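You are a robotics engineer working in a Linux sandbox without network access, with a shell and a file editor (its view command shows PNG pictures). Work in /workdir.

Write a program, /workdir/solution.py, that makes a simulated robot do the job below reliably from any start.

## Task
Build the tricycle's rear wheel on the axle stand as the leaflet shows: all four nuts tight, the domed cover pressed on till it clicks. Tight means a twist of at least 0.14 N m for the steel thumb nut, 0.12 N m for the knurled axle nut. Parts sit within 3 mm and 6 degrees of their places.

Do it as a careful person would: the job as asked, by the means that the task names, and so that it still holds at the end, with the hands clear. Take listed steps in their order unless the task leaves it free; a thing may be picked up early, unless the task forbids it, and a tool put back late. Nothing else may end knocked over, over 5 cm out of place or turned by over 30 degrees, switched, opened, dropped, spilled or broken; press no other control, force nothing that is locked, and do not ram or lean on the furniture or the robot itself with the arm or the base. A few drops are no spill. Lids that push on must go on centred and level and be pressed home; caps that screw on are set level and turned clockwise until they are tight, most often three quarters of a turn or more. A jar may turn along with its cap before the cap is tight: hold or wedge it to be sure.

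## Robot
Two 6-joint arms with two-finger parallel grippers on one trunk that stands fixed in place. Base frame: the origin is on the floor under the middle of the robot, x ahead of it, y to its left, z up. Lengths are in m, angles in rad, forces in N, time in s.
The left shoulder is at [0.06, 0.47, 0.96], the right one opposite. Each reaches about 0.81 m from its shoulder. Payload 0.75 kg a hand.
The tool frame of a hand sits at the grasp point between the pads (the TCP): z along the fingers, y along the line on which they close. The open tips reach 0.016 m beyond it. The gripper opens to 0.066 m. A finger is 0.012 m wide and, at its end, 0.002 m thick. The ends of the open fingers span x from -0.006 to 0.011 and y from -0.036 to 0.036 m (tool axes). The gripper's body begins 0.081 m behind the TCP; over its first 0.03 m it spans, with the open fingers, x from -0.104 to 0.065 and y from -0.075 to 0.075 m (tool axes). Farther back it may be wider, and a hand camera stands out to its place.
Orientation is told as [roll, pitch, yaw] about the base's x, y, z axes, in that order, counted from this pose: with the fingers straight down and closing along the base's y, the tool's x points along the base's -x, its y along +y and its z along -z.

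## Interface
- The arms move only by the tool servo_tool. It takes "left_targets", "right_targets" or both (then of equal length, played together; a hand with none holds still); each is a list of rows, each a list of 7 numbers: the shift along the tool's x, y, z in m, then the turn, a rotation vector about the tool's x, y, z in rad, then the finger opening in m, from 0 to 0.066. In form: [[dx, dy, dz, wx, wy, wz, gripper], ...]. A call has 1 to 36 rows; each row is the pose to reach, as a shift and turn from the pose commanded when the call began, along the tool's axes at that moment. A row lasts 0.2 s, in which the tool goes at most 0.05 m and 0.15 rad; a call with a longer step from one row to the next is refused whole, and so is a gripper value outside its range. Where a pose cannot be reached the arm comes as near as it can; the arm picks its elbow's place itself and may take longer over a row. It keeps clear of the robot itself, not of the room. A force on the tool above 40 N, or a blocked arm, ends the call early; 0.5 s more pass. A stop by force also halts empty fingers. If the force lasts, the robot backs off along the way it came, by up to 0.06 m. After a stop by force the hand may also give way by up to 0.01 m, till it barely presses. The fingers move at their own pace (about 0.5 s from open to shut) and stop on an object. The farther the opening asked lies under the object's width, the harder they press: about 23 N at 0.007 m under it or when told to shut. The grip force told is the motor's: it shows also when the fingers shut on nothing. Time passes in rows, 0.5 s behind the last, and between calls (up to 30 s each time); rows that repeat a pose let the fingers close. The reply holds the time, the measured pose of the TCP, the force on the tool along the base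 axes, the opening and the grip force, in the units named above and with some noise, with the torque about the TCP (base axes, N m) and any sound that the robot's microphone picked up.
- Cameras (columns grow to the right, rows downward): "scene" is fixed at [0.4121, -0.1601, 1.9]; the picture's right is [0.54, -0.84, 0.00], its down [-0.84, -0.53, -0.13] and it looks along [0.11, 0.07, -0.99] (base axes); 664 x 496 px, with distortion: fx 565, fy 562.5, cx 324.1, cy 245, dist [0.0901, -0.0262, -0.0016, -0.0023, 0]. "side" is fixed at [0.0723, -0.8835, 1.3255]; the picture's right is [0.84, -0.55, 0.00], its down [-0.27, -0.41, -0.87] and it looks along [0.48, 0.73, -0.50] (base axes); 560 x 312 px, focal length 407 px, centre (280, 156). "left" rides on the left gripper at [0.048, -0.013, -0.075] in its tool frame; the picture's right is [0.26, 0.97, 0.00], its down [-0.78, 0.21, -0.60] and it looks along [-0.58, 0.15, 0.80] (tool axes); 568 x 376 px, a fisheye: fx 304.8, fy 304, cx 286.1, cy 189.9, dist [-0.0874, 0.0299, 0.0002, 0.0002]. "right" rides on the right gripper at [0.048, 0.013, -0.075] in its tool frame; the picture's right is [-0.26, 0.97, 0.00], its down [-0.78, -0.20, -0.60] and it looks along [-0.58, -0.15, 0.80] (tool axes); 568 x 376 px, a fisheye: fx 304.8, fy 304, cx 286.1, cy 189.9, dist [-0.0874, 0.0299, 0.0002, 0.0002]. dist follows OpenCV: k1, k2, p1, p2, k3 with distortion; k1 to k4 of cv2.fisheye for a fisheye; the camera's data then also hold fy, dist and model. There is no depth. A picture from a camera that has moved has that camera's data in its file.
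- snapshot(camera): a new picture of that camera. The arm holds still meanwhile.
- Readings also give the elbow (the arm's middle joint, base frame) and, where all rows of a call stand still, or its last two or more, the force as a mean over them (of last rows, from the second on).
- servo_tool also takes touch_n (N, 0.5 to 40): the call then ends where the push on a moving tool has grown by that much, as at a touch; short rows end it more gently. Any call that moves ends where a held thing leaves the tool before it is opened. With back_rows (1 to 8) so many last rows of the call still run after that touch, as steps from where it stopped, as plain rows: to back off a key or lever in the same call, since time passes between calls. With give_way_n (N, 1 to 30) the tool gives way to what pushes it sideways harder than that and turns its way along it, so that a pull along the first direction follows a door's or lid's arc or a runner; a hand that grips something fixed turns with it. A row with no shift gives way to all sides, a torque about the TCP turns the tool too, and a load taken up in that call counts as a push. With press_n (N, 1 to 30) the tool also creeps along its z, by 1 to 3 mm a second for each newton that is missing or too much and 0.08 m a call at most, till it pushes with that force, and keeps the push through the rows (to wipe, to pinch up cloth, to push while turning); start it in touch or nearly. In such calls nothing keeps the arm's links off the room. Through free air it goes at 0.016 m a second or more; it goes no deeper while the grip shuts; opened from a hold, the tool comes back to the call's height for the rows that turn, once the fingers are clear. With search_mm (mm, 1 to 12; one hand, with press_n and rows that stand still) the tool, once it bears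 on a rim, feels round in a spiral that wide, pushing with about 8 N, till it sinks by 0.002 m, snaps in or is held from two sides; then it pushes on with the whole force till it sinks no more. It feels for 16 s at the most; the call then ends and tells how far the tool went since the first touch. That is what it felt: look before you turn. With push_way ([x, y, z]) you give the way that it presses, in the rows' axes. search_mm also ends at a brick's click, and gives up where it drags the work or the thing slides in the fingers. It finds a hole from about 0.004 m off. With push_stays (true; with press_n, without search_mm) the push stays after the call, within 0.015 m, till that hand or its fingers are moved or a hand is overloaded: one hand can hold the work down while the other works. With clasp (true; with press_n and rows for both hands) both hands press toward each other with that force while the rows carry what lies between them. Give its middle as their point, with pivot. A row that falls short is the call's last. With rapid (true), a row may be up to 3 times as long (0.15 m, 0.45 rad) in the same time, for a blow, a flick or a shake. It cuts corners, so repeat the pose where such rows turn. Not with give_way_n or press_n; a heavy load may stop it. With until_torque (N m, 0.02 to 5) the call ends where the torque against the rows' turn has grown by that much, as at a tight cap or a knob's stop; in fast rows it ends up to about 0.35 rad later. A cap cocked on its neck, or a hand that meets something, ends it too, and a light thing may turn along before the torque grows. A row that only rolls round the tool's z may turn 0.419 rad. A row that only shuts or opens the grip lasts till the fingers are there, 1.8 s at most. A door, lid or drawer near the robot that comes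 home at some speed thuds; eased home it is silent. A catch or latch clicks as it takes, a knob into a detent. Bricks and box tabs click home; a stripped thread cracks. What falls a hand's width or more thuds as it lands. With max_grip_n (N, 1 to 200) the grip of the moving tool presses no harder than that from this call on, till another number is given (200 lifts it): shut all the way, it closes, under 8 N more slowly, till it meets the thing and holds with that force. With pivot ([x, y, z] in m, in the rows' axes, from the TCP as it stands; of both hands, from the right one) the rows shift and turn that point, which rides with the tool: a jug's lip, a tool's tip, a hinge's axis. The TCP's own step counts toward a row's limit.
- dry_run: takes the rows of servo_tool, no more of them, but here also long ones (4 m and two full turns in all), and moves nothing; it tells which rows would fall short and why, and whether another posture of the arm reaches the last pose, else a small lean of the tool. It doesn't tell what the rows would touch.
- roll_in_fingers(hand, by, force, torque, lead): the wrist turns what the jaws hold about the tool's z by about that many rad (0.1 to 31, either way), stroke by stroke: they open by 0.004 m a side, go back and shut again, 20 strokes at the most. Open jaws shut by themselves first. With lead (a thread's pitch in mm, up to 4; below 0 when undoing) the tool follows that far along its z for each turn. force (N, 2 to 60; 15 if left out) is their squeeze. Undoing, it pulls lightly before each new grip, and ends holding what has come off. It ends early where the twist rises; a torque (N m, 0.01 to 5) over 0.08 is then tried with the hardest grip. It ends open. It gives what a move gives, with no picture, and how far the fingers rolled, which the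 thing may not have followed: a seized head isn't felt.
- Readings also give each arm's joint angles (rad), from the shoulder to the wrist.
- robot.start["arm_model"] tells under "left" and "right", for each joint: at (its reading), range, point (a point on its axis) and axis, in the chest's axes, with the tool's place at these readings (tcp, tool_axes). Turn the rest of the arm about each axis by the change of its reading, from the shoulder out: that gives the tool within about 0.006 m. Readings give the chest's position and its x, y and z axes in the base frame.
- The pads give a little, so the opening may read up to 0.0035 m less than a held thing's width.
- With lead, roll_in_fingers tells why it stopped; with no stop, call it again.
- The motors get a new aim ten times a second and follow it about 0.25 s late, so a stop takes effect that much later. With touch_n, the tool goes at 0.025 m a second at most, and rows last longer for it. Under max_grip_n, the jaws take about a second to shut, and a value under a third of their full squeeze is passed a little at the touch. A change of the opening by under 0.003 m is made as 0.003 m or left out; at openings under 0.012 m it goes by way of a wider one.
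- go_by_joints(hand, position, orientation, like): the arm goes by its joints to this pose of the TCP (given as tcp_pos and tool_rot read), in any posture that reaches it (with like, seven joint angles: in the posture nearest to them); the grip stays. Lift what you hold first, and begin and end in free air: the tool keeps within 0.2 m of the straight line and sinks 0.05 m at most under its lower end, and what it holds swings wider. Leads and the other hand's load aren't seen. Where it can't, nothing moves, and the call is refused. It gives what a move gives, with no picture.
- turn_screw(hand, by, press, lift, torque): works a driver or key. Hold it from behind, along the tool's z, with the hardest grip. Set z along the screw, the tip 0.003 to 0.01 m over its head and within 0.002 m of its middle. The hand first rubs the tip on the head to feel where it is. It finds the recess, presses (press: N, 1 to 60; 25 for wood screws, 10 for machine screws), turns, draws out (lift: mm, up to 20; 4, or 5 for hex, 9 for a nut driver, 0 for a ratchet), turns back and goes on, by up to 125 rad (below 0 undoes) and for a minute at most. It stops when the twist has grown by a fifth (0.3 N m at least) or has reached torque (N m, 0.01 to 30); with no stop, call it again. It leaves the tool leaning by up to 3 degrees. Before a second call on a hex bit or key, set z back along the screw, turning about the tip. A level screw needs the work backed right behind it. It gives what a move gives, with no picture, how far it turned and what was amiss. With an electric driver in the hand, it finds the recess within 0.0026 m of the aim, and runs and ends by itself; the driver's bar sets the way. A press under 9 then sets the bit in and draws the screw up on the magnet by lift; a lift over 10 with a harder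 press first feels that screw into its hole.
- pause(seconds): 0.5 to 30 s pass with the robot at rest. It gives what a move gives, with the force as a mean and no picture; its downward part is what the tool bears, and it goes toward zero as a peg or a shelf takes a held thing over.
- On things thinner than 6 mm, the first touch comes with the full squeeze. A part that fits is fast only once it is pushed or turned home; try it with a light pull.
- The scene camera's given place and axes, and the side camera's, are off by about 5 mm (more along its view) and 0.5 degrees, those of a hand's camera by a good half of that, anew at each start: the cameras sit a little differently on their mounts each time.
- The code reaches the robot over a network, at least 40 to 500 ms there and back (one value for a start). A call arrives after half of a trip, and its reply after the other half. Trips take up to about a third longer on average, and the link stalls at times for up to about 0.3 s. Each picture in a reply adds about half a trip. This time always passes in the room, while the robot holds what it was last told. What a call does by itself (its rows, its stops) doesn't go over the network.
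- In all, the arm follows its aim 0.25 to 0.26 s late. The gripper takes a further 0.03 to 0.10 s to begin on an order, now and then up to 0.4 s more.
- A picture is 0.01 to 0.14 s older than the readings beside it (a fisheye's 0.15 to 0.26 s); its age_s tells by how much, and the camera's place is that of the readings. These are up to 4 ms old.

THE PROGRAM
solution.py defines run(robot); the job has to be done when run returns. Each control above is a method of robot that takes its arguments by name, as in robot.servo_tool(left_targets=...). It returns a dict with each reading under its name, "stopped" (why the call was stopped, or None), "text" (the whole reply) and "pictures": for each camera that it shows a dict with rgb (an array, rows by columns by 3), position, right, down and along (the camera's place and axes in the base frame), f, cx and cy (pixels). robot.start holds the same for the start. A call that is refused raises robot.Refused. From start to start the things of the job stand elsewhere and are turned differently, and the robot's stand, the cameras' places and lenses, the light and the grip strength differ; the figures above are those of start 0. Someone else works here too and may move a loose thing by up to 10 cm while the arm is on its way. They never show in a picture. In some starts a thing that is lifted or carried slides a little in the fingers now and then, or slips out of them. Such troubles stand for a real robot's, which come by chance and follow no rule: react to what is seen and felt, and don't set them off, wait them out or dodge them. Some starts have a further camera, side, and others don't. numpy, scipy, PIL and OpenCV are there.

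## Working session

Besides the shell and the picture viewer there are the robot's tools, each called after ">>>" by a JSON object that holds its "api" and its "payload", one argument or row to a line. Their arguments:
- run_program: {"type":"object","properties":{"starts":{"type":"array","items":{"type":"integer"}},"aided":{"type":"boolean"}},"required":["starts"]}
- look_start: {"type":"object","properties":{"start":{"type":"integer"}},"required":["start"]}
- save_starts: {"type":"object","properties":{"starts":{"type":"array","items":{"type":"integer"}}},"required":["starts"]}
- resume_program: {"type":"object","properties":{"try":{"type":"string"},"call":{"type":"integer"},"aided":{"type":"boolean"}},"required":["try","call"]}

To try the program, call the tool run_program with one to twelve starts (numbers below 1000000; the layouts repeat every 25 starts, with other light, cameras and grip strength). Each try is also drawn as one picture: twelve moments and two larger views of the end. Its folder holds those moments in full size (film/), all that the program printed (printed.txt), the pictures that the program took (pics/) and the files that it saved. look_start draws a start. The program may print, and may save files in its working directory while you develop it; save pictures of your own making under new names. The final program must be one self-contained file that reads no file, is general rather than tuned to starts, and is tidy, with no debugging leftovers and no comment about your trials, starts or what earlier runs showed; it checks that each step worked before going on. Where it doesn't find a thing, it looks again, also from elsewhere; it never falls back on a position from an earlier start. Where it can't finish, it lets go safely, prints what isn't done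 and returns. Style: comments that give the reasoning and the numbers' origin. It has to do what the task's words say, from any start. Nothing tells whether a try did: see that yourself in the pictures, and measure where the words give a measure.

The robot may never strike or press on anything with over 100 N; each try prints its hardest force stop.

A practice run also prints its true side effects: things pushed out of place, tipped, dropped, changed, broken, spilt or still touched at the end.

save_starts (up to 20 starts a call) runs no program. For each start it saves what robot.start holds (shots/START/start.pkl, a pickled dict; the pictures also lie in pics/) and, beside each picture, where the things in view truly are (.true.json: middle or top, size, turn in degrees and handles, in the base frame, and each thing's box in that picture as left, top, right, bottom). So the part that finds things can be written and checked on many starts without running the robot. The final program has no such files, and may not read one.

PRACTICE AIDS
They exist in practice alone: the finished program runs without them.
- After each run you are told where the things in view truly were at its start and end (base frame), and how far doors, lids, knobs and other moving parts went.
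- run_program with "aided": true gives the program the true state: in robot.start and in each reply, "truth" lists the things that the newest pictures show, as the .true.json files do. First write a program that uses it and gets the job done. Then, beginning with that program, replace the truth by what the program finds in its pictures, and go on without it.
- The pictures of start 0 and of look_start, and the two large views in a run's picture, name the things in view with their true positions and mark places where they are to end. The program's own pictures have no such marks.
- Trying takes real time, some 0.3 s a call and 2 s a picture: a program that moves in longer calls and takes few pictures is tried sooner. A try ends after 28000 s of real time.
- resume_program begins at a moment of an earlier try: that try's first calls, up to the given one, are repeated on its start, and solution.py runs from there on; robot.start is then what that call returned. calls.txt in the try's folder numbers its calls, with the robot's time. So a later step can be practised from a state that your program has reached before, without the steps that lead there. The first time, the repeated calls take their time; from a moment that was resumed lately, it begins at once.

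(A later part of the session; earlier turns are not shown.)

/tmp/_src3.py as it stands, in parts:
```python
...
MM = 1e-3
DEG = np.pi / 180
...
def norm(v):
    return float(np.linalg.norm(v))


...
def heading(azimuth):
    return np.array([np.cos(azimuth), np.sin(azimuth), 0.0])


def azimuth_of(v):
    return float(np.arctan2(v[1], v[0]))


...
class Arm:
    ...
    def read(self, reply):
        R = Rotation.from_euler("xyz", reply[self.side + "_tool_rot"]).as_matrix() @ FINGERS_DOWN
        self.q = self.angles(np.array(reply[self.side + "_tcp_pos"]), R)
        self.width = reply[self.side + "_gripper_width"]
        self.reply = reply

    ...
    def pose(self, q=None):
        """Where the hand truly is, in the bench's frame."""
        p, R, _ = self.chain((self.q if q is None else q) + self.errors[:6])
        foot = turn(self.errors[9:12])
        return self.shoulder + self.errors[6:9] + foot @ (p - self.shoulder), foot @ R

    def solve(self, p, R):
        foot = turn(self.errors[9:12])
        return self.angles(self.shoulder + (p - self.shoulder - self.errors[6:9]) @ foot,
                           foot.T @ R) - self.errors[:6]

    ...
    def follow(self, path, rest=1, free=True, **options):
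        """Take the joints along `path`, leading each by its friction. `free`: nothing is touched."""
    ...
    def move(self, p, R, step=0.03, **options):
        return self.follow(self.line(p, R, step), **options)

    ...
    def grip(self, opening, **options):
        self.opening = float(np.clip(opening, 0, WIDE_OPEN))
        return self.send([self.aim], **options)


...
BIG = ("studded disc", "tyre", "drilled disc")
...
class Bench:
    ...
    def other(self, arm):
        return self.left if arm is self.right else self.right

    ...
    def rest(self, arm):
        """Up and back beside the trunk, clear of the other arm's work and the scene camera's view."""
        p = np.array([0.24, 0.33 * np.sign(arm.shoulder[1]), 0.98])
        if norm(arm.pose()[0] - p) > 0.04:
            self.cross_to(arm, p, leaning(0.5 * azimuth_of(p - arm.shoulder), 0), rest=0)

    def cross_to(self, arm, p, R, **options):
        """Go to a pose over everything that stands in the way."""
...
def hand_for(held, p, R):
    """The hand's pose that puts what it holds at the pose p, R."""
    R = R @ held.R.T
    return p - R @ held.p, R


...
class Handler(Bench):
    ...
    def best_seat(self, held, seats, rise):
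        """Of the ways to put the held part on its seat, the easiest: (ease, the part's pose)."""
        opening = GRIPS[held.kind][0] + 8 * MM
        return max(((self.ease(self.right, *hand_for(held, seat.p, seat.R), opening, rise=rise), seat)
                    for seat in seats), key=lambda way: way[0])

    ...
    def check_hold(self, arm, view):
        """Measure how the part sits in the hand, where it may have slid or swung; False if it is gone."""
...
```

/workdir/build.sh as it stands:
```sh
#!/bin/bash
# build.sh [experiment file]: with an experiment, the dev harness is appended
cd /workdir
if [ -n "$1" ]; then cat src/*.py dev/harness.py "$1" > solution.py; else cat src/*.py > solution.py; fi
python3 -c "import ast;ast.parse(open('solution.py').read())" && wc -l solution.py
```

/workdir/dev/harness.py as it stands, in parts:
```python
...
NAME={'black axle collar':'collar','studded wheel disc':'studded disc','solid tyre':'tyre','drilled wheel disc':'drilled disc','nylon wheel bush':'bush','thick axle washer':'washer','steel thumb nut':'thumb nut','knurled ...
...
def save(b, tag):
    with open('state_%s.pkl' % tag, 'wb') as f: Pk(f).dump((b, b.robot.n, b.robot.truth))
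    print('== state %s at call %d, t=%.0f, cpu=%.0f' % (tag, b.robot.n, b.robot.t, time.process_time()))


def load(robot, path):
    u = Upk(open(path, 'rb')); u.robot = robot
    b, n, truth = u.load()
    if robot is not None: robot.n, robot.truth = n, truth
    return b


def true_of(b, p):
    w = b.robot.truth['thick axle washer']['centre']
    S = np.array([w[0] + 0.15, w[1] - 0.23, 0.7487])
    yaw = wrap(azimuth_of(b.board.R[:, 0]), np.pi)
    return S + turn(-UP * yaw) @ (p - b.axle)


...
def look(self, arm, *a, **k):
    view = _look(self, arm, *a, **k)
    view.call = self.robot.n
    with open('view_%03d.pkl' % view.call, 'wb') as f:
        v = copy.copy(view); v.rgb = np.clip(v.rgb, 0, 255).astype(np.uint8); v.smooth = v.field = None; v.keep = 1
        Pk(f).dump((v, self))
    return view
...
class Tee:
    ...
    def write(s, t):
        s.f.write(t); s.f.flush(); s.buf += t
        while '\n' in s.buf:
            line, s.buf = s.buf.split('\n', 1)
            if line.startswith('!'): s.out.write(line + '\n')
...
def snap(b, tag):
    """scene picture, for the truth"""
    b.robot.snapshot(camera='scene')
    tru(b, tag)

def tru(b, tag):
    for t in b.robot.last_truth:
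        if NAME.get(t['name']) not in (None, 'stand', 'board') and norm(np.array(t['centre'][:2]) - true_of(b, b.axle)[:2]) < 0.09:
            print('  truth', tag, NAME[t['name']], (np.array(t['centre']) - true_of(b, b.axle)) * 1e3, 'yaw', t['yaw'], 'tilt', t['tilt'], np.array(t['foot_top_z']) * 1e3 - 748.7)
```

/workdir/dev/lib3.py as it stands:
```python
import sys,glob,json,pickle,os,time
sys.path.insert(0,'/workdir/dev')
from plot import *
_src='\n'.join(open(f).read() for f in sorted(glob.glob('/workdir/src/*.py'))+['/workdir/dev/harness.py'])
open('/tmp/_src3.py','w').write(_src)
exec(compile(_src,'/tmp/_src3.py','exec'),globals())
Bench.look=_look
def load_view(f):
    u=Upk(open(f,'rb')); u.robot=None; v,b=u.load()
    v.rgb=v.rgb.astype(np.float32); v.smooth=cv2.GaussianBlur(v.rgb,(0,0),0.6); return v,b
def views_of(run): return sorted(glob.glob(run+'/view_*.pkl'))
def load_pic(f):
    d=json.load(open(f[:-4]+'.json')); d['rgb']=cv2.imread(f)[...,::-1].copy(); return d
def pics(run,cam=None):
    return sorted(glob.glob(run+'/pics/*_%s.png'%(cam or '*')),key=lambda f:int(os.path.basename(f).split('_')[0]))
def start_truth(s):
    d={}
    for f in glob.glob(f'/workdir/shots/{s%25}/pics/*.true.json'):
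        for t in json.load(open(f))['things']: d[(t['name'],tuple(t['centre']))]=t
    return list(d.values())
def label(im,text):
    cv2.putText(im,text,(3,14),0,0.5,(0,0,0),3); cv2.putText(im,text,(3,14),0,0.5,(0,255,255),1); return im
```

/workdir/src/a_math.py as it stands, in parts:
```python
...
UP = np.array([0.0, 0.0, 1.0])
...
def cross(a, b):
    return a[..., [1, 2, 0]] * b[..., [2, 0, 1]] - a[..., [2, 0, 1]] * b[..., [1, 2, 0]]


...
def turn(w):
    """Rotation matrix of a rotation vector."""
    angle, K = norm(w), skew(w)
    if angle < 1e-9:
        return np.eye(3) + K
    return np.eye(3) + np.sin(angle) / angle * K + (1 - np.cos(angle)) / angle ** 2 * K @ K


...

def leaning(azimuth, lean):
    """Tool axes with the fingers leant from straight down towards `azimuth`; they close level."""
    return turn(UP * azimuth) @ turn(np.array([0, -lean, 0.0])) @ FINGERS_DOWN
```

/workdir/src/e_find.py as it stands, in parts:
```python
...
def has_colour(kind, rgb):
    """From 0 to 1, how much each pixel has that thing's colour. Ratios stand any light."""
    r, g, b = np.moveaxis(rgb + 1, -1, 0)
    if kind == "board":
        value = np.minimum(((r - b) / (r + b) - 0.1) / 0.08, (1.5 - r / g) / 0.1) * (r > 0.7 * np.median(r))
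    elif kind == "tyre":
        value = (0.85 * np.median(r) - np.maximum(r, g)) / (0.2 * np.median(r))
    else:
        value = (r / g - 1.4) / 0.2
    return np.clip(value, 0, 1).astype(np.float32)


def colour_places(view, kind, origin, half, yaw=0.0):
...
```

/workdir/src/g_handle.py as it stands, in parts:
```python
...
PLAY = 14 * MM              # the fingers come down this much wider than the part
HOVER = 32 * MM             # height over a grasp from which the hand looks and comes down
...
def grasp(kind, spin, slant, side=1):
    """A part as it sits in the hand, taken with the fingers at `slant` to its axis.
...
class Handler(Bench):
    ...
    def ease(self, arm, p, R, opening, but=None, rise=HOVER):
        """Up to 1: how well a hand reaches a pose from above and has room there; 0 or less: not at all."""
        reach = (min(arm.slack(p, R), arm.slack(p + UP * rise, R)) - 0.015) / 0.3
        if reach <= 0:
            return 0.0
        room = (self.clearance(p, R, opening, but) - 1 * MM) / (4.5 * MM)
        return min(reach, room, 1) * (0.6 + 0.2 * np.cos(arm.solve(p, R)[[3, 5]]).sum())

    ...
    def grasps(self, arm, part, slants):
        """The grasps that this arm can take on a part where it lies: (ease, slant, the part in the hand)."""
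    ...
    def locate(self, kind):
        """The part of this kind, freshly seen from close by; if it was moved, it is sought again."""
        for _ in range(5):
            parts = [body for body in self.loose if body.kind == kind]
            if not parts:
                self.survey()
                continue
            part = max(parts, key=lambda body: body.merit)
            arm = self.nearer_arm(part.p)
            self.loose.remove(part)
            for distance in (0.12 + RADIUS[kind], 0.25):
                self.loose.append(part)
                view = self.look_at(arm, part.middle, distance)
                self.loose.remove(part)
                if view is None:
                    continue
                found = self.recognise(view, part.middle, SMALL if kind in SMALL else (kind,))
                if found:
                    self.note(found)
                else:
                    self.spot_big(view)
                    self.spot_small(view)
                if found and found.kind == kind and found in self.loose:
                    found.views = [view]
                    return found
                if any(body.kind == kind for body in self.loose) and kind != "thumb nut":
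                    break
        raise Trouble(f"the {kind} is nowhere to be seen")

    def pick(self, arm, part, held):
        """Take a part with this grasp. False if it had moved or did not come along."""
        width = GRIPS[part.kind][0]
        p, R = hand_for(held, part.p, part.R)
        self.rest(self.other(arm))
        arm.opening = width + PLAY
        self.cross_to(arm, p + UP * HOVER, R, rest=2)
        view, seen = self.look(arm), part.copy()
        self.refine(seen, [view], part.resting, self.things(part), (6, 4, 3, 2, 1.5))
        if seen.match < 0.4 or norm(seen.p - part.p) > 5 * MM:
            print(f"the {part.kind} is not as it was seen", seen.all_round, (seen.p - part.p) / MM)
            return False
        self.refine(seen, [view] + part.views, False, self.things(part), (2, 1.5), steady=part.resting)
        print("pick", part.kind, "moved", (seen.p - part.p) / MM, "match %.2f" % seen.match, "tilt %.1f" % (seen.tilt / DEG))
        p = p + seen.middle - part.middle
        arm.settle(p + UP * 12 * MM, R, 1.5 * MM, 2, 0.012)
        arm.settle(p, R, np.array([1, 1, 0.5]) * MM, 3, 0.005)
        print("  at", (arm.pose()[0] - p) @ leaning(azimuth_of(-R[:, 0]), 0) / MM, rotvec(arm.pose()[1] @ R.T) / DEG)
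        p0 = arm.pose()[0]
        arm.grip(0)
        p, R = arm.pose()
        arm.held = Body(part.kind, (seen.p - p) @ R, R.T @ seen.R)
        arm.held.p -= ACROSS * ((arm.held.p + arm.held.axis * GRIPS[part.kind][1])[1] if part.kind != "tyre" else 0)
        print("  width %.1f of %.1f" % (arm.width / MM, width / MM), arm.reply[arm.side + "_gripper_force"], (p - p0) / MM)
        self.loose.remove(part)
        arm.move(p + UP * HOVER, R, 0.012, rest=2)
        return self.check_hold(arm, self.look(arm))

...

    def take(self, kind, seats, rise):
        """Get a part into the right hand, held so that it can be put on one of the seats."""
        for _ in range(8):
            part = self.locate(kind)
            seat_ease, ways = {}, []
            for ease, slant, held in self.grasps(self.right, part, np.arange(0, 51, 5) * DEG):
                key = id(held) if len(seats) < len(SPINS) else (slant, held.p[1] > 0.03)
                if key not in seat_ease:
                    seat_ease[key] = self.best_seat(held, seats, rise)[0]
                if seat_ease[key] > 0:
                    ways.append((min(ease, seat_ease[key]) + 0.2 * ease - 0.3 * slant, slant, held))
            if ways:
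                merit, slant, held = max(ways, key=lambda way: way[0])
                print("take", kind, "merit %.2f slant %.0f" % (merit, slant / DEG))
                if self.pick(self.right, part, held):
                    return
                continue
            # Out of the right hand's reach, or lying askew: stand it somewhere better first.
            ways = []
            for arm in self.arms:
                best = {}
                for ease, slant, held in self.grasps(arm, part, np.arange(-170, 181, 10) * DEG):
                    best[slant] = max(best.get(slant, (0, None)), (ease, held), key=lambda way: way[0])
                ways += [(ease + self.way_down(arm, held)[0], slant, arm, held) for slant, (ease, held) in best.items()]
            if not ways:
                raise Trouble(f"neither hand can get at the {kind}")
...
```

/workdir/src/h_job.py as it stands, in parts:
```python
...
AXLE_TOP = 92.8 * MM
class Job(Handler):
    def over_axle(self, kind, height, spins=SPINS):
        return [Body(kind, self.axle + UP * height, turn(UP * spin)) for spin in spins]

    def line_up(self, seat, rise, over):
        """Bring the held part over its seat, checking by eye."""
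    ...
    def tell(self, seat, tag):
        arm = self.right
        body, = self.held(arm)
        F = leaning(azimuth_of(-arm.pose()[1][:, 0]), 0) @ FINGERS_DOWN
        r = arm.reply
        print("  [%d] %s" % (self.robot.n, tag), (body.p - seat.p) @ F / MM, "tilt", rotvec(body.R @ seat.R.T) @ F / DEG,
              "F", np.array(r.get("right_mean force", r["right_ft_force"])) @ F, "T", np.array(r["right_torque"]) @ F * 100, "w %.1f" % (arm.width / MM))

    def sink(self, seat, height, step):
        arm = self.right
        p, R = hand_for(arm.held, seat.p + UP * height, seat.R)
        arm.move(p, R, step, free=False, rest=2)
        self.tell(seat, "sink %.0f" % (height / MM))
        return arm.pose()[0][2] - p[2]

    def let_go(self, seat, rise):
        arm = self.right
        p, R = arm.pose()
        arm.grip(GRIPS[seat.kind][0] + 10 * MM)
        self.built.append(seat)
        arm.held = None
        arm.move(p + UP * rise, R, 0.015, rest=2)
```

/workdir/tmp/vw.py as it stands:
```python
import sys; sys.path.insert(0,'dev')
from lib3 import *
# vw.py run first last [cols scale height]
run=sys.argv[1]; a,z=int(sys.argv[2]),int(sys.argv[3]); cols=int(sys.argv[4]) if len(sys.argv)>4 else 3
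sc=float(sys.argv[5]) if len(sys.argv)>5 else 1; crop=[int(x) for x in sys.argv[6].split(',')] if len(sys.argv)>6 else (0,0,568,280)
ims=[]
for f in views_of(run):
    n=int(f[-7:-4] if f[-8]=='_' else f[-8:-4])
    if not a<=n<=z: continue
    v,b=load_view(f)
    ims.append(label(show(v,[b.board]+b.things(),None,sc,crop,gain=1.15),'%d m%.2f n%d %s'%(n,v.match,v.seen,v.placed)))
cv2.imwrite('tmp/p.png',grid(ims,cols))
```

```bash
cd /workdir; d=$(ls -d runs/* | tail -1); echo $d; cat $d/out.txt
```

```text
runs/012_start0
take studded disc merit -0.05 slant 50
pick studded disc moved [0.3 0.1 0. ] match 0.71 tilt 1.1
  at [0.4 0.  1.8] [ 0.  -0.   0.1]
  width 21.4 of 21.6 22.4 [-0.4 -0.4 -0.2]
  hold: match 0.55/0.50 n 319 shift [ 0.5 -0.4  0.7] turn [ 0.5 -0.4  0.5] width 21.4
== state sd_held at call 94, t=160, cpu=1
  hold: match 0.57/0.55 n 319 shift [-0.4  0.2 -0.2] turn [-0.4  0.6 -0.4] width 21.4
  [98] lined [-0.5  0.3 63.3] tilt [ 0.1 -0.2  0.1] F [ 1.3  0.9 -1.3] T [-0.3  3.  -1. ] w 21.4
  hold: match 0.58/0.56 n 318 shift [ 0.1  0.  -0.1] turn [-0.4  0.1 -0.3] width 21.4
  [101] lined [-0.4  0.1 59. ] tilt [ 0.1  0.1 -0.2] F [-1.4 -1.5 -1.6] T [ 5.4 -3.4  3. ] w 21.4
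  [102] sink 46 [-1.   1.1 49.4] tilt [0.  0.1 0.4] F [ 0.6  0.8 -0.5] T [-4.   8.6 -4. ] w 21.4
  [103] sink 31 [ 1.3  0.2 44.9] tilt [ 0.2 -0.7  0.5] F [-4.2 -2.   6. ] T [-20.9  16.8  -3. ] w 21.4
  hold: match 0.45/0.40 n 353 shift [ 1.1 -0.3  0.2] turn [ 0.2  5.6 -0. ] width 21.4
  truth held collar [ 0.   0.  30.3] yaw 174.0 tilt 0 [24.3 36.3]
  truth held studded disc [ 2.   0.  96.3] yaw 132.0 tilt 4 [ 73.3 118.3]
  truth end collar [ 0.   0.  30.3] yaw 174.0 tilt 0 [24.3 36.3]
  truth end studded disc [ 0.   0.  52.3] yaw 132.0 tilt 0 [36.3 68.3]
== state sd_done at call 108, t=182, cpu=2
end: calls 108 t=182 cpu=2
```

```bash
cd /workdir; python3 - <<'EOF'
s=open('src/h_job.py').read()
s=s.replace('''    def let_go''','''    def wiggle(self, seat, radius, push):
        """Stir the held part round its seat's axis under a light push, so that it finds its way on."""
        arm = self.right
        p, R = hand_for(arm.held, seat.p, seat.R)
        p[2] = arm.pose()[0][2] - push
        shares = np.arange(1, 17) / 16
        arm.follow([arm.solve(p + radius * np.sin(np.pi * s) * heading(4 * np.pi * s), R) for s in shares], free=False, rest=2)
        self.tell(seat, "wiggle")
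        return arm.pose()[0][2] - p[2]

    def let_go''')
open('src/h_job.py','w').write(s)
EOF
cat > exp/e4.py <<'EOF'

def go(robot):
    b = load(robot, '/workdir/runs/012_start0/state_sd_held.pkl')
    arm = b.right
    toward = azimuth_of(arm.shoulder - b.axle)
    seats = b.over_axle('studded disc', 36.4 * MM, [toward + a * DEG + s * DEG for a in (0, 120, 240) for s in (-10, 0, 10)])
    rise = AXLE_TOP - 36.4 * MM
    seat = b.best_seat(arm.held, seats, rise + 14 * MM)[1]
    b.line_up(seat, rise, rise + 14 * MM)
    for rep in range(3):
        for h in [rise - x * MM for x in (8, 19, 30, 45)] + [3 * MM, -3 * MM]:
            lag = b.sink(seat, h, 0.004)
            for k in range(3):
                if lag > 4.5 * MM and h > 0:
                    lag = b.wiggle(seat, 1.5 * MM, 7 * MM)
            if lag > 4.5 * MM and h > 0: break
        b.check_hold(arm, b.look(arm)); tru(b, 'held')
        if rep < 2:
            b.sink(seat, rise - 3 * MM, 0.01)
            b.check_hold(arm, b.look(arm))
    b.let_go(seat, 0.07)
    b.look(arm)
    snap(b, 'end')
    save(b, 'sd_done')
EOF
./build.sh exp/e4.py
```

```text
1618 solution.py
```

>>> {"api": "resume_program", "payload": {
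  "try": "012_start0",
  "call": 12,
  "aided": true
}}

```text
start 0: the program ran to its end; ended at 201 s after 59 calls; force stops 1, the hardest at 46 N; side effects: none; picture: runs/013_start0/film.png
truly, at the start (base frame, m): black axle collar middle [0.509, 0.331, 0.746], turned 153.0 degrees; studded wheel disc middle [0.706, -0.311, 0.765], turned 179.0 degrees; solid tyre middle [0.671, 0.221, 0.76], turned -178.0 degrees; drilled wheel disc middle [0.532, -0.495, 0.756], turned -87.0 degrees; nylon wheel bush middle [0.531, 0.243, 0.758], turned -22.0 degrees; thick axle washer middle [0.49, 0.13, 0.759], turned -90.0 degrees; steel thumb nut middle [0.476, -0.13, 0.759], turned -173.0 degrees; steel thumb nut middle [0.473, -0.091, 0.759], turned -1.0 degrees; steel thumb nut middle [0.536, -0.304, 0.759], turned 66.0 degrees; knurled axle nut middle [0.479, 0.049, 0.755], turned 79.0 degrees; domed axle cover middle [0.452, -0.031, 0.759], turned 21.0 degrees
truly, at the end (base frame, m): black axle collar middle [0.509, 0.331, 0.746], turned 153.0 degrees; studded wheel disc middle [0.765, -0.308, 0.765], turned 180.0 degrees; solid tyre middle [0.73, 0.223, 0.76], turned -177.0 degrees; drilled wheel disc middle [0.603, -0.496, 0.756], turned -88.0 degrees; nylon wheel bush middle [0.589, 0.242, 0.758], turned -21.0 degrees; thick axle washer middle [0.553, 0.128, 0.759], turned -89.0 degrees; steel thumb nut middle [0.566, -0.151, 0.759], turned -112.0 degrees; steel thumb nut middle [0.537, -0.093, 0.759], turned 0.0 degrees; steel thumb nut middle [0.604, -0.304, 0.759], turned 67.0 degrees; knurled axle nut middle [0.541, 0.047, 0.755], turned 81.0 degrees; domed axle cover middle [0.514, -0.034, 0.759], turned 22.0 degrees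; axle stand middle [0.705, -0.099, 0.795], turned -89.0 degrees; wheel board middle [0.669, -0.099, 0.752], turned -89.0 degrees; wheel leaflet middle [0.934, -0.169, 0.873], turned -91.0 degrees
```

```bash
cd /workdir; d=$(ls -d runs/* | tail -1); echo $d; cat $d/out.txt; head -5 runs/012_start0/calls.txt | cut -c1-150;  tail -3 runs/012_start0/calls.txt | cut -c1-150
```

```text
runs/013_start0
  hold: match 0.14/0.09 n 304 shift [-4.3 -0.8 -1.9] turn [-6.5 11.2 -4.3] width 0.0
  [100] lined [-435.5 -124.8   85.6] tilt [-35.1  39.9 -24.7] F [ 0.6  6.5 -1.7] T [-4.9  2.8 -7. ] w 0.0
  hold: match 0.10/0.08 n 252 shift [0.2 0.1 0.1] turn [ 0.   0.2 -0.3] width 0.0
  [106] lined [-500.8 -205.4   41.2] tilt [-42.5  41.8 -36.1] F [-6.2  6.5  4.2] T [-7.6  7.2 -6. ] w 0.0
  [111] sink 48 [-475.2 -195.5   40.1] tilt [-38.5  39.4 -39.6] F [-3.8  3.6  3.3] T [-6.7 14.8 -4. ] w 0.0
  [115] sink 37 [-181.2  -67.1  -59. ] tilt [-8.9 13.8 -8.9] F [-13.9  -0.6   9.2] T [-10.1  18.  -10. ] w 0.0
   [116] stopped: stopped in row 5 (right hand): the force on the tool passed its limit at 46 N (the readings are from after the stop); the commanded pose is now the measured one
  [116] sink 26 [-175.6  -86.9  -57.9] tilt [ -7.2  14.2 -12.6] F [0.2 0.3 0.6] T [-2.6  2.5 -4. ] w 0.0
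  [118] sink 11 [ 29.4 -16.9   4.8] tilt [-1.1 -1.4  1.9] F [-6.5 -5.2  1.5] T [ -3.1   1.9 -10. ] w 0.0
  [119] sink 3 [21.6 -9.  16.4] tilt [-2.  -3.2  1.9] F [ 6.9  5.5 -2.8] T [4.  1.1 4. ] w 0.0
  [120] wiggle [ 20.9 -15.2   4.5] tilt [-2.1 -1.1  1.3] F [-5.7 -5.5  1.7] T [6.  0.2 3. ] w 0.0
  [121] sink -3 [20.7 -7.5 10.2] tilt [-1.8 -3.   1.8] F [ 6.6  6.2 -3.1] T [-7.  -1.2 -7. ] w 0.0
  hold: match 0.14/0.09 n 287 shift [-0.7 -0.4 -9.1] turn [-0.6 11.1 -0.2] width 0.0
  truth held thumb nut [-74.  -51.   10.3] yaw -112.0 tilt 69 [-5.7 25.3]
  [123] sink 53 [19.6 -9.2 62.8] tilt [-1.8 -1.6  2.2] F [ 0.7 -0.2 -2.6] T [ 1.1 -6.   2. ] w 0.0
  hold: match 0.15/0.12 n 259 shift [ 3.7 -0.3  0.1] turn [0.8 0.5 0.4] width 0.0
  [125] sink 48 [ 22.3 -11.3  63.9] tilt [-2.2 -3.5  1.5] F [ 6.7  6.  -1.6] T [-6.1  5.9 -1. ] w 0.0
  [126] wiggle [ 22.6 -13.9  51.5] tilt [-2.4 -1.3  0.9] F [-6.  -6.   0.9] T [-1.  1.  4.] w 0.0
  [127] sink 37 [24.8 -4.  53.2] tilt [-1.3 -4.   3.2] F [ 7.1  6.1 -2.3] T [-8.  -1.1  0. ] w 0.0
  [128] wiggle [ 21.5 -14.2  38.5] tilt [-2.4 -1.2  1.2] F [-4.2 -4.6  1.3] T [-1.1  3.  -1. ] w 0.0
  [129] sink 26 [24.1 -3.2 41. ] tilt [-0.9 -3.7  3.1] F [ 7.4  6.6 -2.4] T [-4.1  2.9 -3. ] w 0.0
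  [130] wiggle [ 21.2 -14.7  28.6] tilt [-2.1 -1.2  1. ] F [-3.5 -3.4  0.8] T [-1. -1.  2.] w 0.0
  [131] sink 11 [24.4 -2.2 32.1] tilt [-0.9 -3.8  3.3] F [-1.5 -1.3 -0.5] T [-5.  -2.1  8. ] w 0.0
  [132] wiggle [ 23.1 -15.6  20.2] tilt [-1.9 -1.6  1. ] F [1.3 1.  0.5] T [-4.   0.8  4. ] w 0.0
  [133] sink 3 [23.8 -6.2 21.2] tilt [-1.3 -3.7  2.5] F [ 4.2  3.3 -1.1] T [-1.  2. -4.] w 0.0
  [134] wiggle [ 22.2 -12.5   4.4] tilt [-2.1 -1.3  1.1] F [-2.  -2.7  0.8] T [4.9 2.2 9. ] w 0.0
  [135] sink -3 [23.9 -0.9 11.6] tilt [-0.9 -3.7  3.5] F [ 7.2  5.8 -2.7] T [-4.  -0.1  3. ] w 0.0
  hold: match 0.18/0.14 n 297 shift [-3.6 -0.1  2.7] turn [-0.6 11.  -0.4] width 0.0
  truth held thumb nut [-74.  -51.   10.3] yaw -112.0 tilt 69 [-5.7 25.3]
  [137] sink 53 [17.2 -8.3 61.4] tilt [-1.9 -1.7  1.7] F [ 3.7  3.4 -2.6] T [ 1.1 -4.   3. ] w 0.0
  hold: match 0.16/0.14 n 261 shift [ 4.8 -0.   0.2] turn [ 0.1  0.3 -0.2] width 0.0
  [139] sink 48 [19.3 -8.1 59.2] tilt [-0.7 -2.3  1.2] F [ 6.8  5.5 -1.8] T [-1.8 -3.1  6. ] w 0.0
  [140] wiggle [ 21.3 -15.3  46.9] tilt [-2.4 -1.3  1. ] F [-5.4 -5.2  1.5] T [0.9 3.  7. ] w 0.0
  [141] sink 37 [20.4  0.9 50. ] tilt [ 0.5 -2.6  2.5] F [ 7.3  6.7 -2.3] T [ 3.1 -1.8 11. ] w 0.0
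  [142] wiggle [ 22.6 -14.8  37.1] tilt [-2.2 -1.3  1.1] F [-1.6 -1.3  0.6] T [-0.1  4.  -3. ] w 0.0
  [143] sink 26 [23.5 -2.2 42.1] tilt [-0.9 -3.8  3.1] F [ 4.   3.2 -1.8] T [6.  0.1 7. ] w 0.0
  [144] wiggle [ 21.6 -17.6  28.2] tilt [-2.2 -1.4  0.8] F [-2.6 -2.8  1.5] T [-5.2  4.8 -3. ] w 0.0
  [145] sink 11 [15.9 -4.5 -2. ] tilt [-1.2 -1.1  2.9] F [1.3 1.  1. ] T [-2.  1.  4.] w 0.0
  [146] sink 3 [17.9 -6.  10.8] tilt [-0.5 -1.6  1.2] F [ 4.5  4.5 -3.2] T [ 3.4 -6.8  5. ] w 0.0
  [147] wiggle [ 23.9 -15.7  -2.2] tilt [-2.1 -1.4  1.3] F [-5.5 -5.4  1.7] T [ 2.1 -1.9  5. ] w 0.0
  [148] sink -3 [18.3 -5.   5.5] tilt [-0.6 -1.7  1.3] F [ 6.6  6.3 -2.9] T [-2.  -0.1  4. ] w 0.0
  hold: match 0.16/0.11 n 306 shift [ 1.7 -0.1 -4.4] turn [-0.1 11.3  0.1] width 0.0
  truth held thumb nut [-74.  -51.   10.3] yaw -112.0 tilt 69 [-5.7 25.3]
  truth end thumb nut [-74.  -51.   10.3] yaw -112.0 tilt 69 [-5.7 25.3]
== state sd_done at call 153, t=200, cpu=4
end: calls 153 t=200 cpu=4
1 2.4 s servo_tool
2 4.9 s servo_tool
3 5.1 s snapshot
4 9.5 s servo_tool
5 9.7 s snapshot
106 182.2 s servo_tool
107 182.4 s snapshot
108 182.7 s snapshot
```

>>> {"api": "resume_program", "payload": {
  "try": "012_start0",
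  "call": 94,
  "aided": true
}}

```text
start 0: the program ran to its end; ended at 251 s after 41 calls; force stops 0; side effects: none; picture: runs/014_start0/film.png
truly, at the start (base frame, m): black axle collar middle [0.509, 0.331, 0.746], turned 153.0 degrees; studded wheel disc middle [0.706, -0.311, 0.765], turned 179.0 degrees; solid tyre middle [0.671, 0.221, 0.76], turned -178.0 degrees; drilled wheel disc middle [0.532, -0.495, 0.756], turned -87.0 degrees; nylon wheel bush middle [0.531, 0.243, 0.758], turned -22.0 degrees; thick axle washer middle [0.49, 0.13, 0.759], turned -90.0 degrees; steel thumb nut middle [0.476, -0.13, 0.759], turned -173.0 degrees; steel thumb nut middle [0.473, -0.091, 0.759], turned -1.0 degrees; steel thumb nut middle [0.536, -0.304, 0.759], turned 66.0 degrees; knurled axle nut middle [0.479, 0.049, 0.755], turned 79.0 degrees; domed axle cover middle [0.452, -0.031, 0.759], turned 21.0 degrees
truly, at the end (base frame, m): black axle collar middle [0.641, -0.1, 0.779], turned 174.0 degrees; studded wheel disc middle [0.641, -0.099, 0.801], turned 134.0 degrees; solid tyre middle [0.671, 0.221, 0.76], turned -178.0 degrees; drilled wheel disc middle [0.532, -0.495, 0.756], turned -87.0 degrees; nylon wheel bush middle [0.531, 0.243, 0.758], turned -22.0 degrees; thick axle washer middle [0.49, 0.13, 0.759], turned -90.0 degrees; steel thumb nut middle [0.476, -0.13, 0.759], turned -173.0 degrees; steel thumb nut middle [0.473, -0.091, 0.759], turned -1.0 degrees; steel thumb nut middle [0.536, -0.304, 0.759], turned 66.0 degrees; knurled axle nut middle [0.479, 0.049, 0.755], turned 79.0 degrees; domed axle cover middle [0.452, -0.031, 0.759], turned 21.0 degrees; axle stand middle [0.64, -0.099, 0.795],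 turned -90.0 degrees; wheel board middle [0.6, -0.1, 0.752], turned -90.0 degrees; wheel leaflet middle [0.926, -0.171, 0.873], turned -93.0 degrees
```

```bash
cd /workdir; d=$(ls -d runs/* | tail -1); echo $d; cat $d/out.txt
```

```text
runs/014_start0
  hold: match 0.59/0.56 n 317 shift [-0.5  0.2 -0.4] turn [-0.8  0.7 -0.6] width 21.4
  [98] lined [ 0.2  1.3 66.3] tilt [ 0.4 -0.2  0. ] F [-3.9 -5.1 -0.9] T [-4.6  4.5  1. ] w 21.4
  hold: match 0.58/0.55 n 315 shift [0.  0.1 0. ] turn [-0.2  0.  -0.2] width 21.4
  [101] lined [-0.1 -0.9 59.1] tilt [ 0.  -0.  -0.3] F [ 1.5  0.7 -1.3] T [-7.8 -2.  -1. ] w 21.4
  [102] sink 48 [ 0.4  0.3 50.8] tilt [ 0.3 -0.  -0.3] F [-0.8 -0.3 -0.6] T [-7.   7.2 -2. ] w 21.4
  [103] sink 37 [ 1.4  0.6 44.6] tilt [ 0.2 -0.7  0. ] F [-1.8  0.7  5.5] T [-9.8 14.9 -1. ] w 21.4
  [104] wiggle [ 0.5 -0.1 41.2] tilt [ 0.2  0.1 -0.1] F [-5.7 -6.6 -1.1] T [ 3.1 -0.6  3. ] w 21.4
  [105] sink 26 [ 0.4  0.4 33.5] tilt [ 0.4 -0.2 -0.2] F [-3.5 -3.4  3.3] T [-12.6  11.5 -12. ] w 21.4
  [106] wiggle [ 0.5  0.5 32.8] tilt [ 0.1 -0.1 -0.1] F [-5.7 -6.2  1.2] T [ -4.4 -13.6  10. ] w 21.4
  [107] wiggle [ 0.1  0.8 31.6] tilt [ 0.1  0.2 -0. ] F [-10.  -10.    2.6] T [ -6.8 -10.9   3. ] w 21.4
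  [108] wiggle [ 0.2  0.5 30.8] tilt [ 0.1  0.2 -0.2] F [-6.9 -6.7  3.2] T [-13.6 -12.7  -9. ] w 21.4
  hold: match 0.45/0.43 n 353 shift [ 0.8 -0.4 -0.5] turn [0.3 5.8 0.4] width 21.4
  truth held collar [ 1.   0.  30.3] yaw 174.0 tilt 0 [24.3 36.3]
  truth held studded disc [ 1.   1.  82.3] yaw 131.0 tilt 4 [ 59.3 105.3]
  [110] sink 53 [-1.4  1.4 51.7] tilt [0.2 0.4 0.2] F [ 3.6  4.  -4.7] T [ 4.2 -1.6  4. ] w 21.4
  hold: match 0.48/0.43 n 355 shift [ 0.2 -0.1 -0.1] turn [ 0.9 -0.1  0.7] width 21.4
  [112] sink 48 [-1.6  0.2 46.8] tilt [-0.1  0.2  0. ] F [ 6.1  7.6 -4.8] T [-7.6  7.4 -5. ] w 21.4
  [113] sink 37 [ 1.6  1.3 45.5] tilt [ 0.8 -0.5  0.1] F [-3.3 -1.   1.8] T [-15.8  26.5 -10. ] w 21.4
  [114] wiggle [-0.1 -0.1 41. ] tilt [ 0.1 -0.   0.3] F [-0.4 -2.2 -0.7] T [ 3.6 -7.7  6. ] w 21.4
  [115] sink 26 [ 0.6  0.3 30.1] tilt [ 0.  -0.   0.2] F [-6.7 -8.1  1.1] T [-7.9 10.4  2. ] w 21.4
  [116] sink 11 [ 0.6  0.4 15.1] tilt [0.4 0.  0.1] F [-3.6 -5.6  0.2] T [0.3 8.1 5. ] w 21.4
  [117] sink 3 [0.7 0.6 7.1] tilt [0.2 0.1 0. ] F [-5.2 -6.3  0.7] T [-3.9  9.7  0. ] w 21.4
  [118] sink -3 [0.4 0.6 2.2] tilt [ 0.5 -0.1 -0. ] F [-0.2 -1.4  0.3] T [-9.2  2.1 -7. ] w 21.4
  hold: match 0.46/0.40 n 358 shift [-0.  -0.1  0.3] turn [0.5 0.2 0.4] width 21.4
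  truth held collar [ 1.   0.  30.3] yaw 174.0 tilt 0 [24.3 36.3]
  truth held studded disc [ 0.   1.  53.3] yaw 132.0 tilt 2 [35.3 72.3]
  [120] sink 53 [-1.5 -0.1 50. ] tilt [-0.3  0.7  0.8] F [ 6.2  2.9 -7.1] T [  8.6 -12.6   3. ] w 21.4
  hold: match 0.48/0.41 n 356 shift [-0.   0.  -0.3] turn [0.6 0.2 0.5] width 21.4
  [122] sink 48 [ 0.5  1.5 52.4] tilt [0.4 0.1 0.1] F [-0.8 -1.1 -0.3] T [ -5.4   6.7 -10. ] w 21.4
  [123] sink 37 [ 0.9  1.2 45.2] tilt [ 0.2 -0.4  0.2] F [-0.9 -0.1  4. ] T [-15.8  13.1 -10. ] w 21.4
  [124] wiggle [ 0.4  0.7 44.2] tilt [0.4 0.1 0. ] F [-6.3 -7.2  1.1] T [1.  0.1 4. ] w 21.4
  [125] wiggle [ 1.   0.1 41.6] tilt [ 0.6  0.1 -0.1] F [-4.5 -5.8 -0.8] T [ 3.2 -2.8  2. ] w 21.4
  [126] sink 26 [ 0.5 -0.1 29.7] tilt [ 0.3 -0.1  0.3] F [-1.1 -3.7  0.5] T [ 3.1 -0.8 -8. ] w 21.4
  [127] sink 11 [ 0.6  0.5 18.1] tilt [ 0.4 -0.1  0.2] F [-3.9 -4.7  0.6] T [-8.9 13.4 -1. ] w 21.4
  [128] wiggle [ 0.4 -0.3 12.6] tilt [ 0.4  0.3 -0.2] F [-3.9 -5.5 -0.3] T [-0.2  3.   6. ] w 21.4
  [129] sink 3 [0.9 0.5 7.4] tilt [ 0.4  0.2 -0.3] F [-5.6 -5.8  0.7] T [-12.5  20.1   0. ] w 21.4
  [130] sink -3 [1.  0.3 2.3] tilt [0.4 0.1 0.2] F [ 0.2 -1.5  0.3] T [-11.3   4.3  -9. ] w 21.4
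  hold: match 0.44/0.39 n 359 shift [-0.1 -0.   0.3] turn [ 0.1  0.6 -0.1] width 21.4
  truth held collar [ 1.   0.  30.3] yaw 174.0 tilt 0 [24.3 36.3]
  truth held studded disc [ 0.   1.  54.3] yaw 134.0 tilt 1 [36.3 72.3]
  truth end collar [ 1.   0.  30.3] yaw 174.0 tilt 0 [24.3 36.3]
  truth end studded disc [ 1.   1.  52.3] yaw 134.0 tilt 0 [36.3 68.3]
== state sd_done at call 135, t=250, cpu=3
end: calls 135 t=250 cpu=3
```

```bash
cd /workdir; cat > tmp/l2.py <<'EOF'
import sys; sys.path.insert(0,'dev')
from lib3 import *
for s in range(25):
    T=start_truth(s); st=pickle.load(open(f'shots/{s}/start.pkl','rb'))
    sh={k:np.array(st['arm_model'][k]['point'][1])+st['chest position'] for k in('left','right')}
    g=lambda n:[t for t in T if NAME.get(t['name'])==n]
    w=g('washer')[0]['centre']; A=np.array([w[0]+0.15,w[1]-0.23,0.75])
    d=lambda p,k:norm((np.array(p)-sh[k])[:2])
    out='%2d axle %.2f %.2f R%.2f'%(s,A[0],A[1],d(A,'right'))
    for n in BIG:
        for t in g(n)[:1]: out+=' | %s %+.2f %+.2f L%.2f R%.2f'%(n[:4],t['centre'][0]-A[0],t['centre'][1]-A[1],d(t['centre'],'left'),d(t['centre'],'right'))
    print(out)
EOF
python3 tmp/l2.py
```

```text
 0 axle 0.64 -0.10 R0.69 | stud +0.07 -0.21 L1.01 R0.67 | tyre +0.03 +0.32 L0.66 R0.92 | dril -0.11 -0.40 L1.07 R0.47
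 1 axle 0.59 -0.10 R0.65 | stud +0.04 -0.19 L0.95 R0.59 | tyre +0.04 +0.20 L0.68 R0.80 | dril -0.16 -0.32 L0.97 R0.38
 2 axle 0.64 -0.10 R0.69 | stud +0.04 -0.19 L0.98 R0.64 | tyre +0.05 +0.31 L0.68 R0.92 | dril -0.10 -0.41 L1.09 R0.48
 3 axle 0.64 -0.10 R0.69 | stud +0.04 -0.26 L1.03 R0.63 | tyre +0.05 +0.31 L0.68 R0.93 | dril -0.17 -0.36 L1.02 R0.41
 4 axle 0.49 -0.25 R0.48 | stud +0.07 -0.22 L1.06 R0.50 | tyre +0.02 +0.23 L0.67 R0.63 | dril -0.17 -0.38 L1.13 R0.30
 5 axle 0.64 -0.10 R0.69 | stud +0.08 -0.22 L1.03 R0.68 | tyre -0.00 +0.25 L0.66 R0.84 | dril -0.13 -0.37 L1.04 R0.45
 6 axle 0.64 -0.10 R0.69 | stud +0.04 -0.21 L1.00 R0.64 | tyre +0.02 +0.23 L0.69 R0.84 | dril -0.16 -0.33 L1.00 R0.43
 7 axle 0.59 -0.05 R0.68 | stud +0.04 -0.19 L0.91 R0.61 | tyre -0.01 +0.20 L0.61 R0.81 | dril -0.12 -0.37 L0.98 R0.41
 8 axle 0.59 -0.05 R0.68 | stud +0.04 -0.19 L0.91 R0.61 | tyre +0.04 +0.23 L0.64 R0.86 | dril -0.11 -0.37 L0.99 R0.42
 9 axle 0.64 -0.10 R0.69 | stud +0.05 -0.24 L1.03 R0.65 | tyre +0.03 +0.30 L0.67 R0.91 | dril -0.14 -0.32 L0.99 R0.45
10 axle 0.59 -0.15 R0.62 | stud +0.04 -0.19 L0.99 R0.58 | tyre +0.02 +0.31 L0.63 R0.84 | dril -0.15 -0.30 L1.00 R0.38
11 axle 0.64 -0.20 R0.64 | stud +0.06 -0.24 L1.11 R0.64 | tyre +0.03 +0.33 L0.70 R0.86 | dril -0.11 -0.30 L1.08 R0.47
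12 axle 0.54 -0.20 R0.55 | stud +0.04 -0.20 L1.01 R0.52 | tyre -0.03 +0.22 L0.64 R0.66 | dril -0.16 -0.39 L1.10 R0.34
13 axle 0.59 -0.15 R0.62 | stud +0.04 -0.19 L0.99 R0.58 | tyre +0.01 +0.26 L0.65 R0.79 | dril -0.06 -0.38 L1.11 R0.48
14 axle 0.64 -0.10 R0.69 | stud +0.04 -0.19 L0.98 R0.64 | tyre +0.04 +0.26 L0.69 R0.88 | dril -0.09 -0.38 L1.06 R0.49
15 axle 0.64 -0.10 R0.69 | stud +0.07 -0.21 L1.01 R0.67 | tyre -0.00 +0.24 L0.66 R0.84 | dril -0.06 -0.38 L1.08 R0.52
16 axle 0.59 -0.05 R0.68 | stud +0.08 -0.28 L1.01 R0.62 | tyre +0.05 +0.26 L0.64 R0.89 | dril -0.13 -0.40 L1.01 R0.40
17 axle 0.59 -0.05 R0.68 | stud +0.08 -0.26 L0.99 R0.63 | tyre +0.07 +0.20 L0.68 R0.86 | dril -0.11 -0.30 L0.92 R0.43
18 axle 0.54 -0.20 R0.55 | stud +0.04 -0.20 L1.01 R0.52 | tyre +0.04 +0.22 L0.69 R0.71 | dril -0.14 -0.33 L1.06 R0.35
19 axle 0.59 -0.05 R0.68 | stud +0.04 -0.19 L0.91 R0.61 | tyre +0.02 +0.23 L0.62 R0.84 | dril -0.15 -0.39 L0.98 R0.38
20 axle 0.64 -0.10 R0.69 | stud +0.04 -0.19 L0.98 R0.64 | tyre +0.05 +0.31 L0.69 R0.93 | dril -0.15 -0.35 L1.02 R0.43
21 axle 0.59 -0.05 R0.68 | stud +0.04 -0.19 L0.91 R0.61 | tyre +0.04 +0.27 L0.63 R0.89 | dril -0.06 -0.38 L1.02 R0.47
22 axle 0.69 -0.15 R0.71 | stud +0.03 -0.18 L1.04 R0.68 | tyre +0.02 +0.35 L0.70 R0.93 | dril -0.07 -0.39 L1.15 R0.56
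23 axle 0.64 -0.10 R0.69 | stud +0.04 -0.19 L0.98 R0.64 | tyre +0.01 +0.22 L0.69 R0.83 | dril -0.16 -0.32 L0.99 R0.42
24 axle 0.59 -0.10 R0.65 | stud +0.04 -0.19 L0.95 R0.59 | tyre +0.02 +0.23 L0.65 R0.81 | dril -0.07 -0.36 L1.04 R0.46
```

```bash
cd /workdir; python3 - <<'EOF'
s=open('src/a_math.py').read()
s=s.replace('''def leaning(''','''def bearing(R):
    """The azimuth that a hand faces."""
    return azimuth_of(cross(R[:, 1], UP))


def leaning(''')
open('src/a_math.py','w').write(s)
s=open('src/g_handle.py').read()
s=s.replace("def pick(self, arm, part, held):","def pick(self, arm, part, held, giver=None):")
s=s.replace("""        self.rest(self.other(arm))
        arm.opening = width + PLAY""","""        if not giver:
            self.rest(self.other(arm))
        arm.opening = width + PLAY""")
s=s.replace("""        self.loose.remove(part)
        arm.move(p + UP * HOVER, R, 0.012, rest=2)
""","""        self.loose.remove(part)
        if giver:
            giver.grip(width + PLAY)
            giver.move(giver.pose()[0] + UP * 0.05, giver.pose()[1], 0.015, rest=0)
            self.rest(giver)
        else:
            arm.move(p + UP * HOVER, R, 0.012, rest=2)
""")
s=s.replace('''    def take(self''','''    def hand_over(self, seats, rise):
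        """The tyre is too big for any free spot, so it goes from the left hand to the right in the air."""
        left, right = self.arms
        centre, apart = np.array([0.47, 0, self.board.p[2] + 0.13]), 38 * DEG
        for _ in range(2):      # the second time with its sag in the fingers known
            self.cross_to(left, *hand_for(left.held, centre, turn(UP * (-apart - bearing(left.held.R.T)))), rest=2)
            self.check_hold(left, self.look(left))
        tyre, = self.held(left)
        tyre.views, left.held = [], None
        self.loose.append(tyre)
        ways = [grasp("tyre", apart - azimuth_of(tyre.R[:, 0]), slant, -1) for slant in np.arange(20, 51, 5) * DEG]
        held = max(ways, key=lambda held: min(self.ease(right, *hand_for(held, tyre.p, tyre.R), 0, tyre),
                                              self.best_seat(held, seats, rise)[0]))
        return self.pick(right, tyre, held, left)

    def take(self''')
s=s.replace("""            # Out of the right hand's reach""","""            if kind == "tyre":
                ways = [(ease - abs(slant - 30 * DEG), held) for ease, slant, held in
                        self.grasps(self.left, part, np.arange(20, 51, 5) * DEG) if held.p[1] < 0]
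                if self.pick(self.left, part, max(ways, key=lambda way: way[0])[1]) and self.hand_over(seats, rise):
                    return
                continue
            # Out of the right hand's reach""")
open('src/g_handle.py','w').write(s)
EOF
cat > exp/e5.py <<'EOF'

def go(robot):
    b = load(robot, '/workdir/runs/014_start0/state_sd_done.pkl')
    arm = b.right
    seats = b.over_axle('tyre', 36.9 * MM)
    rise = 11 * MM
    over = AXLE_TOP - 36.9 * MM + 14 * MM
    _ch = b.check_hold
    def ch(arm, view):
        r = _ch(arm, view)
        print('    truth', [(t['centre'], t['tilt'], t['foot_top_z']) for t in robot.last_truth if NAME.get(t['name']) == 'tyre'], 'est', true_of(b, b.held(arm)[0].middle) * 1e3, '%.1f' % (b.held(arm)[0].tilt / DEG))
        return r
    b.check_hold = ch
    b.take('tyre', seats, over)
    del b.check_hold
    save(b, 'tyre_held')
    b.check_hold = ch
    seat = b.best_seat(arm.held, seats, over)[1]
    b.line_up(seat, rise, over)
    for h in [6 * MM, 2 * MM]:
        lag = b.sink(seat, h, 0.004)
    b.check_hold(arm, b.look(arm)); tru(b, 'held')
    b.let_go(seat, 0.07)
    b.look(arm)
    snap(b, 'end')
    del b.check_hold
    save(b, 'tyre_done')
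EOF
./build.sh exp/e5.py
```

```text
1653 solution.py
```

>>> {"api": "resume_program", "payload": {
  "try": "014_start0",
  "call": 135,
  "aided": true
}}

```text
start 0: the program ran to its end; ended at 258 s after 3 calls; force stops 0; side effects: none; picture: runs/015_start0/film.png
truly, at the start (base frame, m): black axle collar middle [0.509, 0.331, 0.746], turned 153.0 degrees; studded wheel disc middle [0.706, -0.311, 0.765], turned 179.0 degrees; solid tyre middle [0.671, 0.221, 0.76], turned -178.0 degrees; drilled wheel disc middle [0.532, -0.495, 0.756], turned -87.0 degrees; nylon wheel bush middle [0.531, 0.243, 0.758], turned -22.0 degrees; thick axle washer middle [0.49, 0.13, 0.759], turned -90.0 degrees; steel thumb nut middle [0.476, -0.13, 0.759], turned -173.0 degrees; steel thumb nut middle [0.473, -0.091, 0.759], turned -1.0 degrees; steel thumb nut middle [0.536, -0.304, 0.759], turned 66.0 degrees; knurled axle nut middle [0.479, 0.049, 0.755], turned 79.0 degrees; domed axle cover middle [0.452, -0.031, 0.759], turned 21.0 degrees
truly, at the end (base frame, m): black axle collar middle [0.641, -0.1, 0.779], turned 174.0 degrees; studded wheel disc middle [0.641, -0.099, 0.801], turned 134.0 degrees; solid tyre middle [0.671, 0.221, 0.76], turned -178.0 degrees; drilled wheel disc middle [0.532, -0.495, 0.756], turned -87.0 degrees; nylon wheel bush middle [0.531, 0.243, 0.758], turned -22.0 degrees; thick axle washer middle [0.49, 0.13, 0.759], turned -90.0 degrees; steel thumb nut middle [0.476, -0.13, 0.759], turned -173.0 degrees; steel thumb nut middle [0.473, -0.091, 0.759], turned -1.0 degrees; steel thumb nut middle [0.536, -0.304, 0.759], turned 66.0 degrees; knurled axle nut middle [0.479, 0.049, 0.755], turned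 79.0 degrees; domed axle cover middle [0.452, -0.031, 0.759], turned 21.0 degrees; teal painting t-shirt middle [0.801, 0.487, 0.771], its own corners (two of the hem, then the upper outer ends) [[0.767, 0.474, 0.747], [0.794, 0.471, 0.741], [0.859, 0.402, 0.741], [0.773, 0.589, 0.741]], the middle of its top edge [0.845, 0.505, 0.742], 21% lying open; axle stand middle [0.64, -0.099, 0.795], turned -90.0 degrees; wheel board middle [0.6, -0.1, 0.752], turned -90.0 degrees
! crashed AttributeError: Can't get local object 'go.<locals>.ch'
```

```bash
cd /workdir; d=$(ls -d runs/* | tail -1); echo $d; cat $d/out.txt; python3 tmp/vw.py $d 0 999 3 0.92 0,0,568,330
```

```text
runs/015_start0
Traceback (most recent call last):
  File "solution.py", line 1596, in run
    go(robot)
    ~~^^^^^^^
  File "solution.py", line 1640, in go
    b.take('tyre', seats, over)
    ~~~~~~^^^^^^^^^^^^^^^^^^^^^
  File "solution.py", line 1386, in take
    part = self.locate(kind)
  File "solution.py", line 1245, in locate
    view = self.look_at(arm, part.middle, distance)
  File "solution.py", line 1001, in look_at
    return self.look(arm)
           ~~~~~~~~~^^^^^
  File "solution.py", line 1575, in look
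    Pk(f).dump((v, self))
    ~~~~~~~~~~^^^^^^^^^^^
AttributeError: Can't get local object 'go.<locals>.ch'
! crashed AttributeError: Can't get local object 'go.<locals>.ch'
end: calls 138 t=258 cpu=1Traceback (most recent call last):
  File "/workdir/tmp/vw.py", line 10, in <module>
    v,b=load_view(f)
        ~~~~~~~~~^^^
  File "/workdir/dev/lib3.py", line 9, in load_view
    u=Upk(open(f,'rb')); u.robot=None; v,b=u.load()
                                           ~~~~~~^^
EOFError: Ran out of input
```

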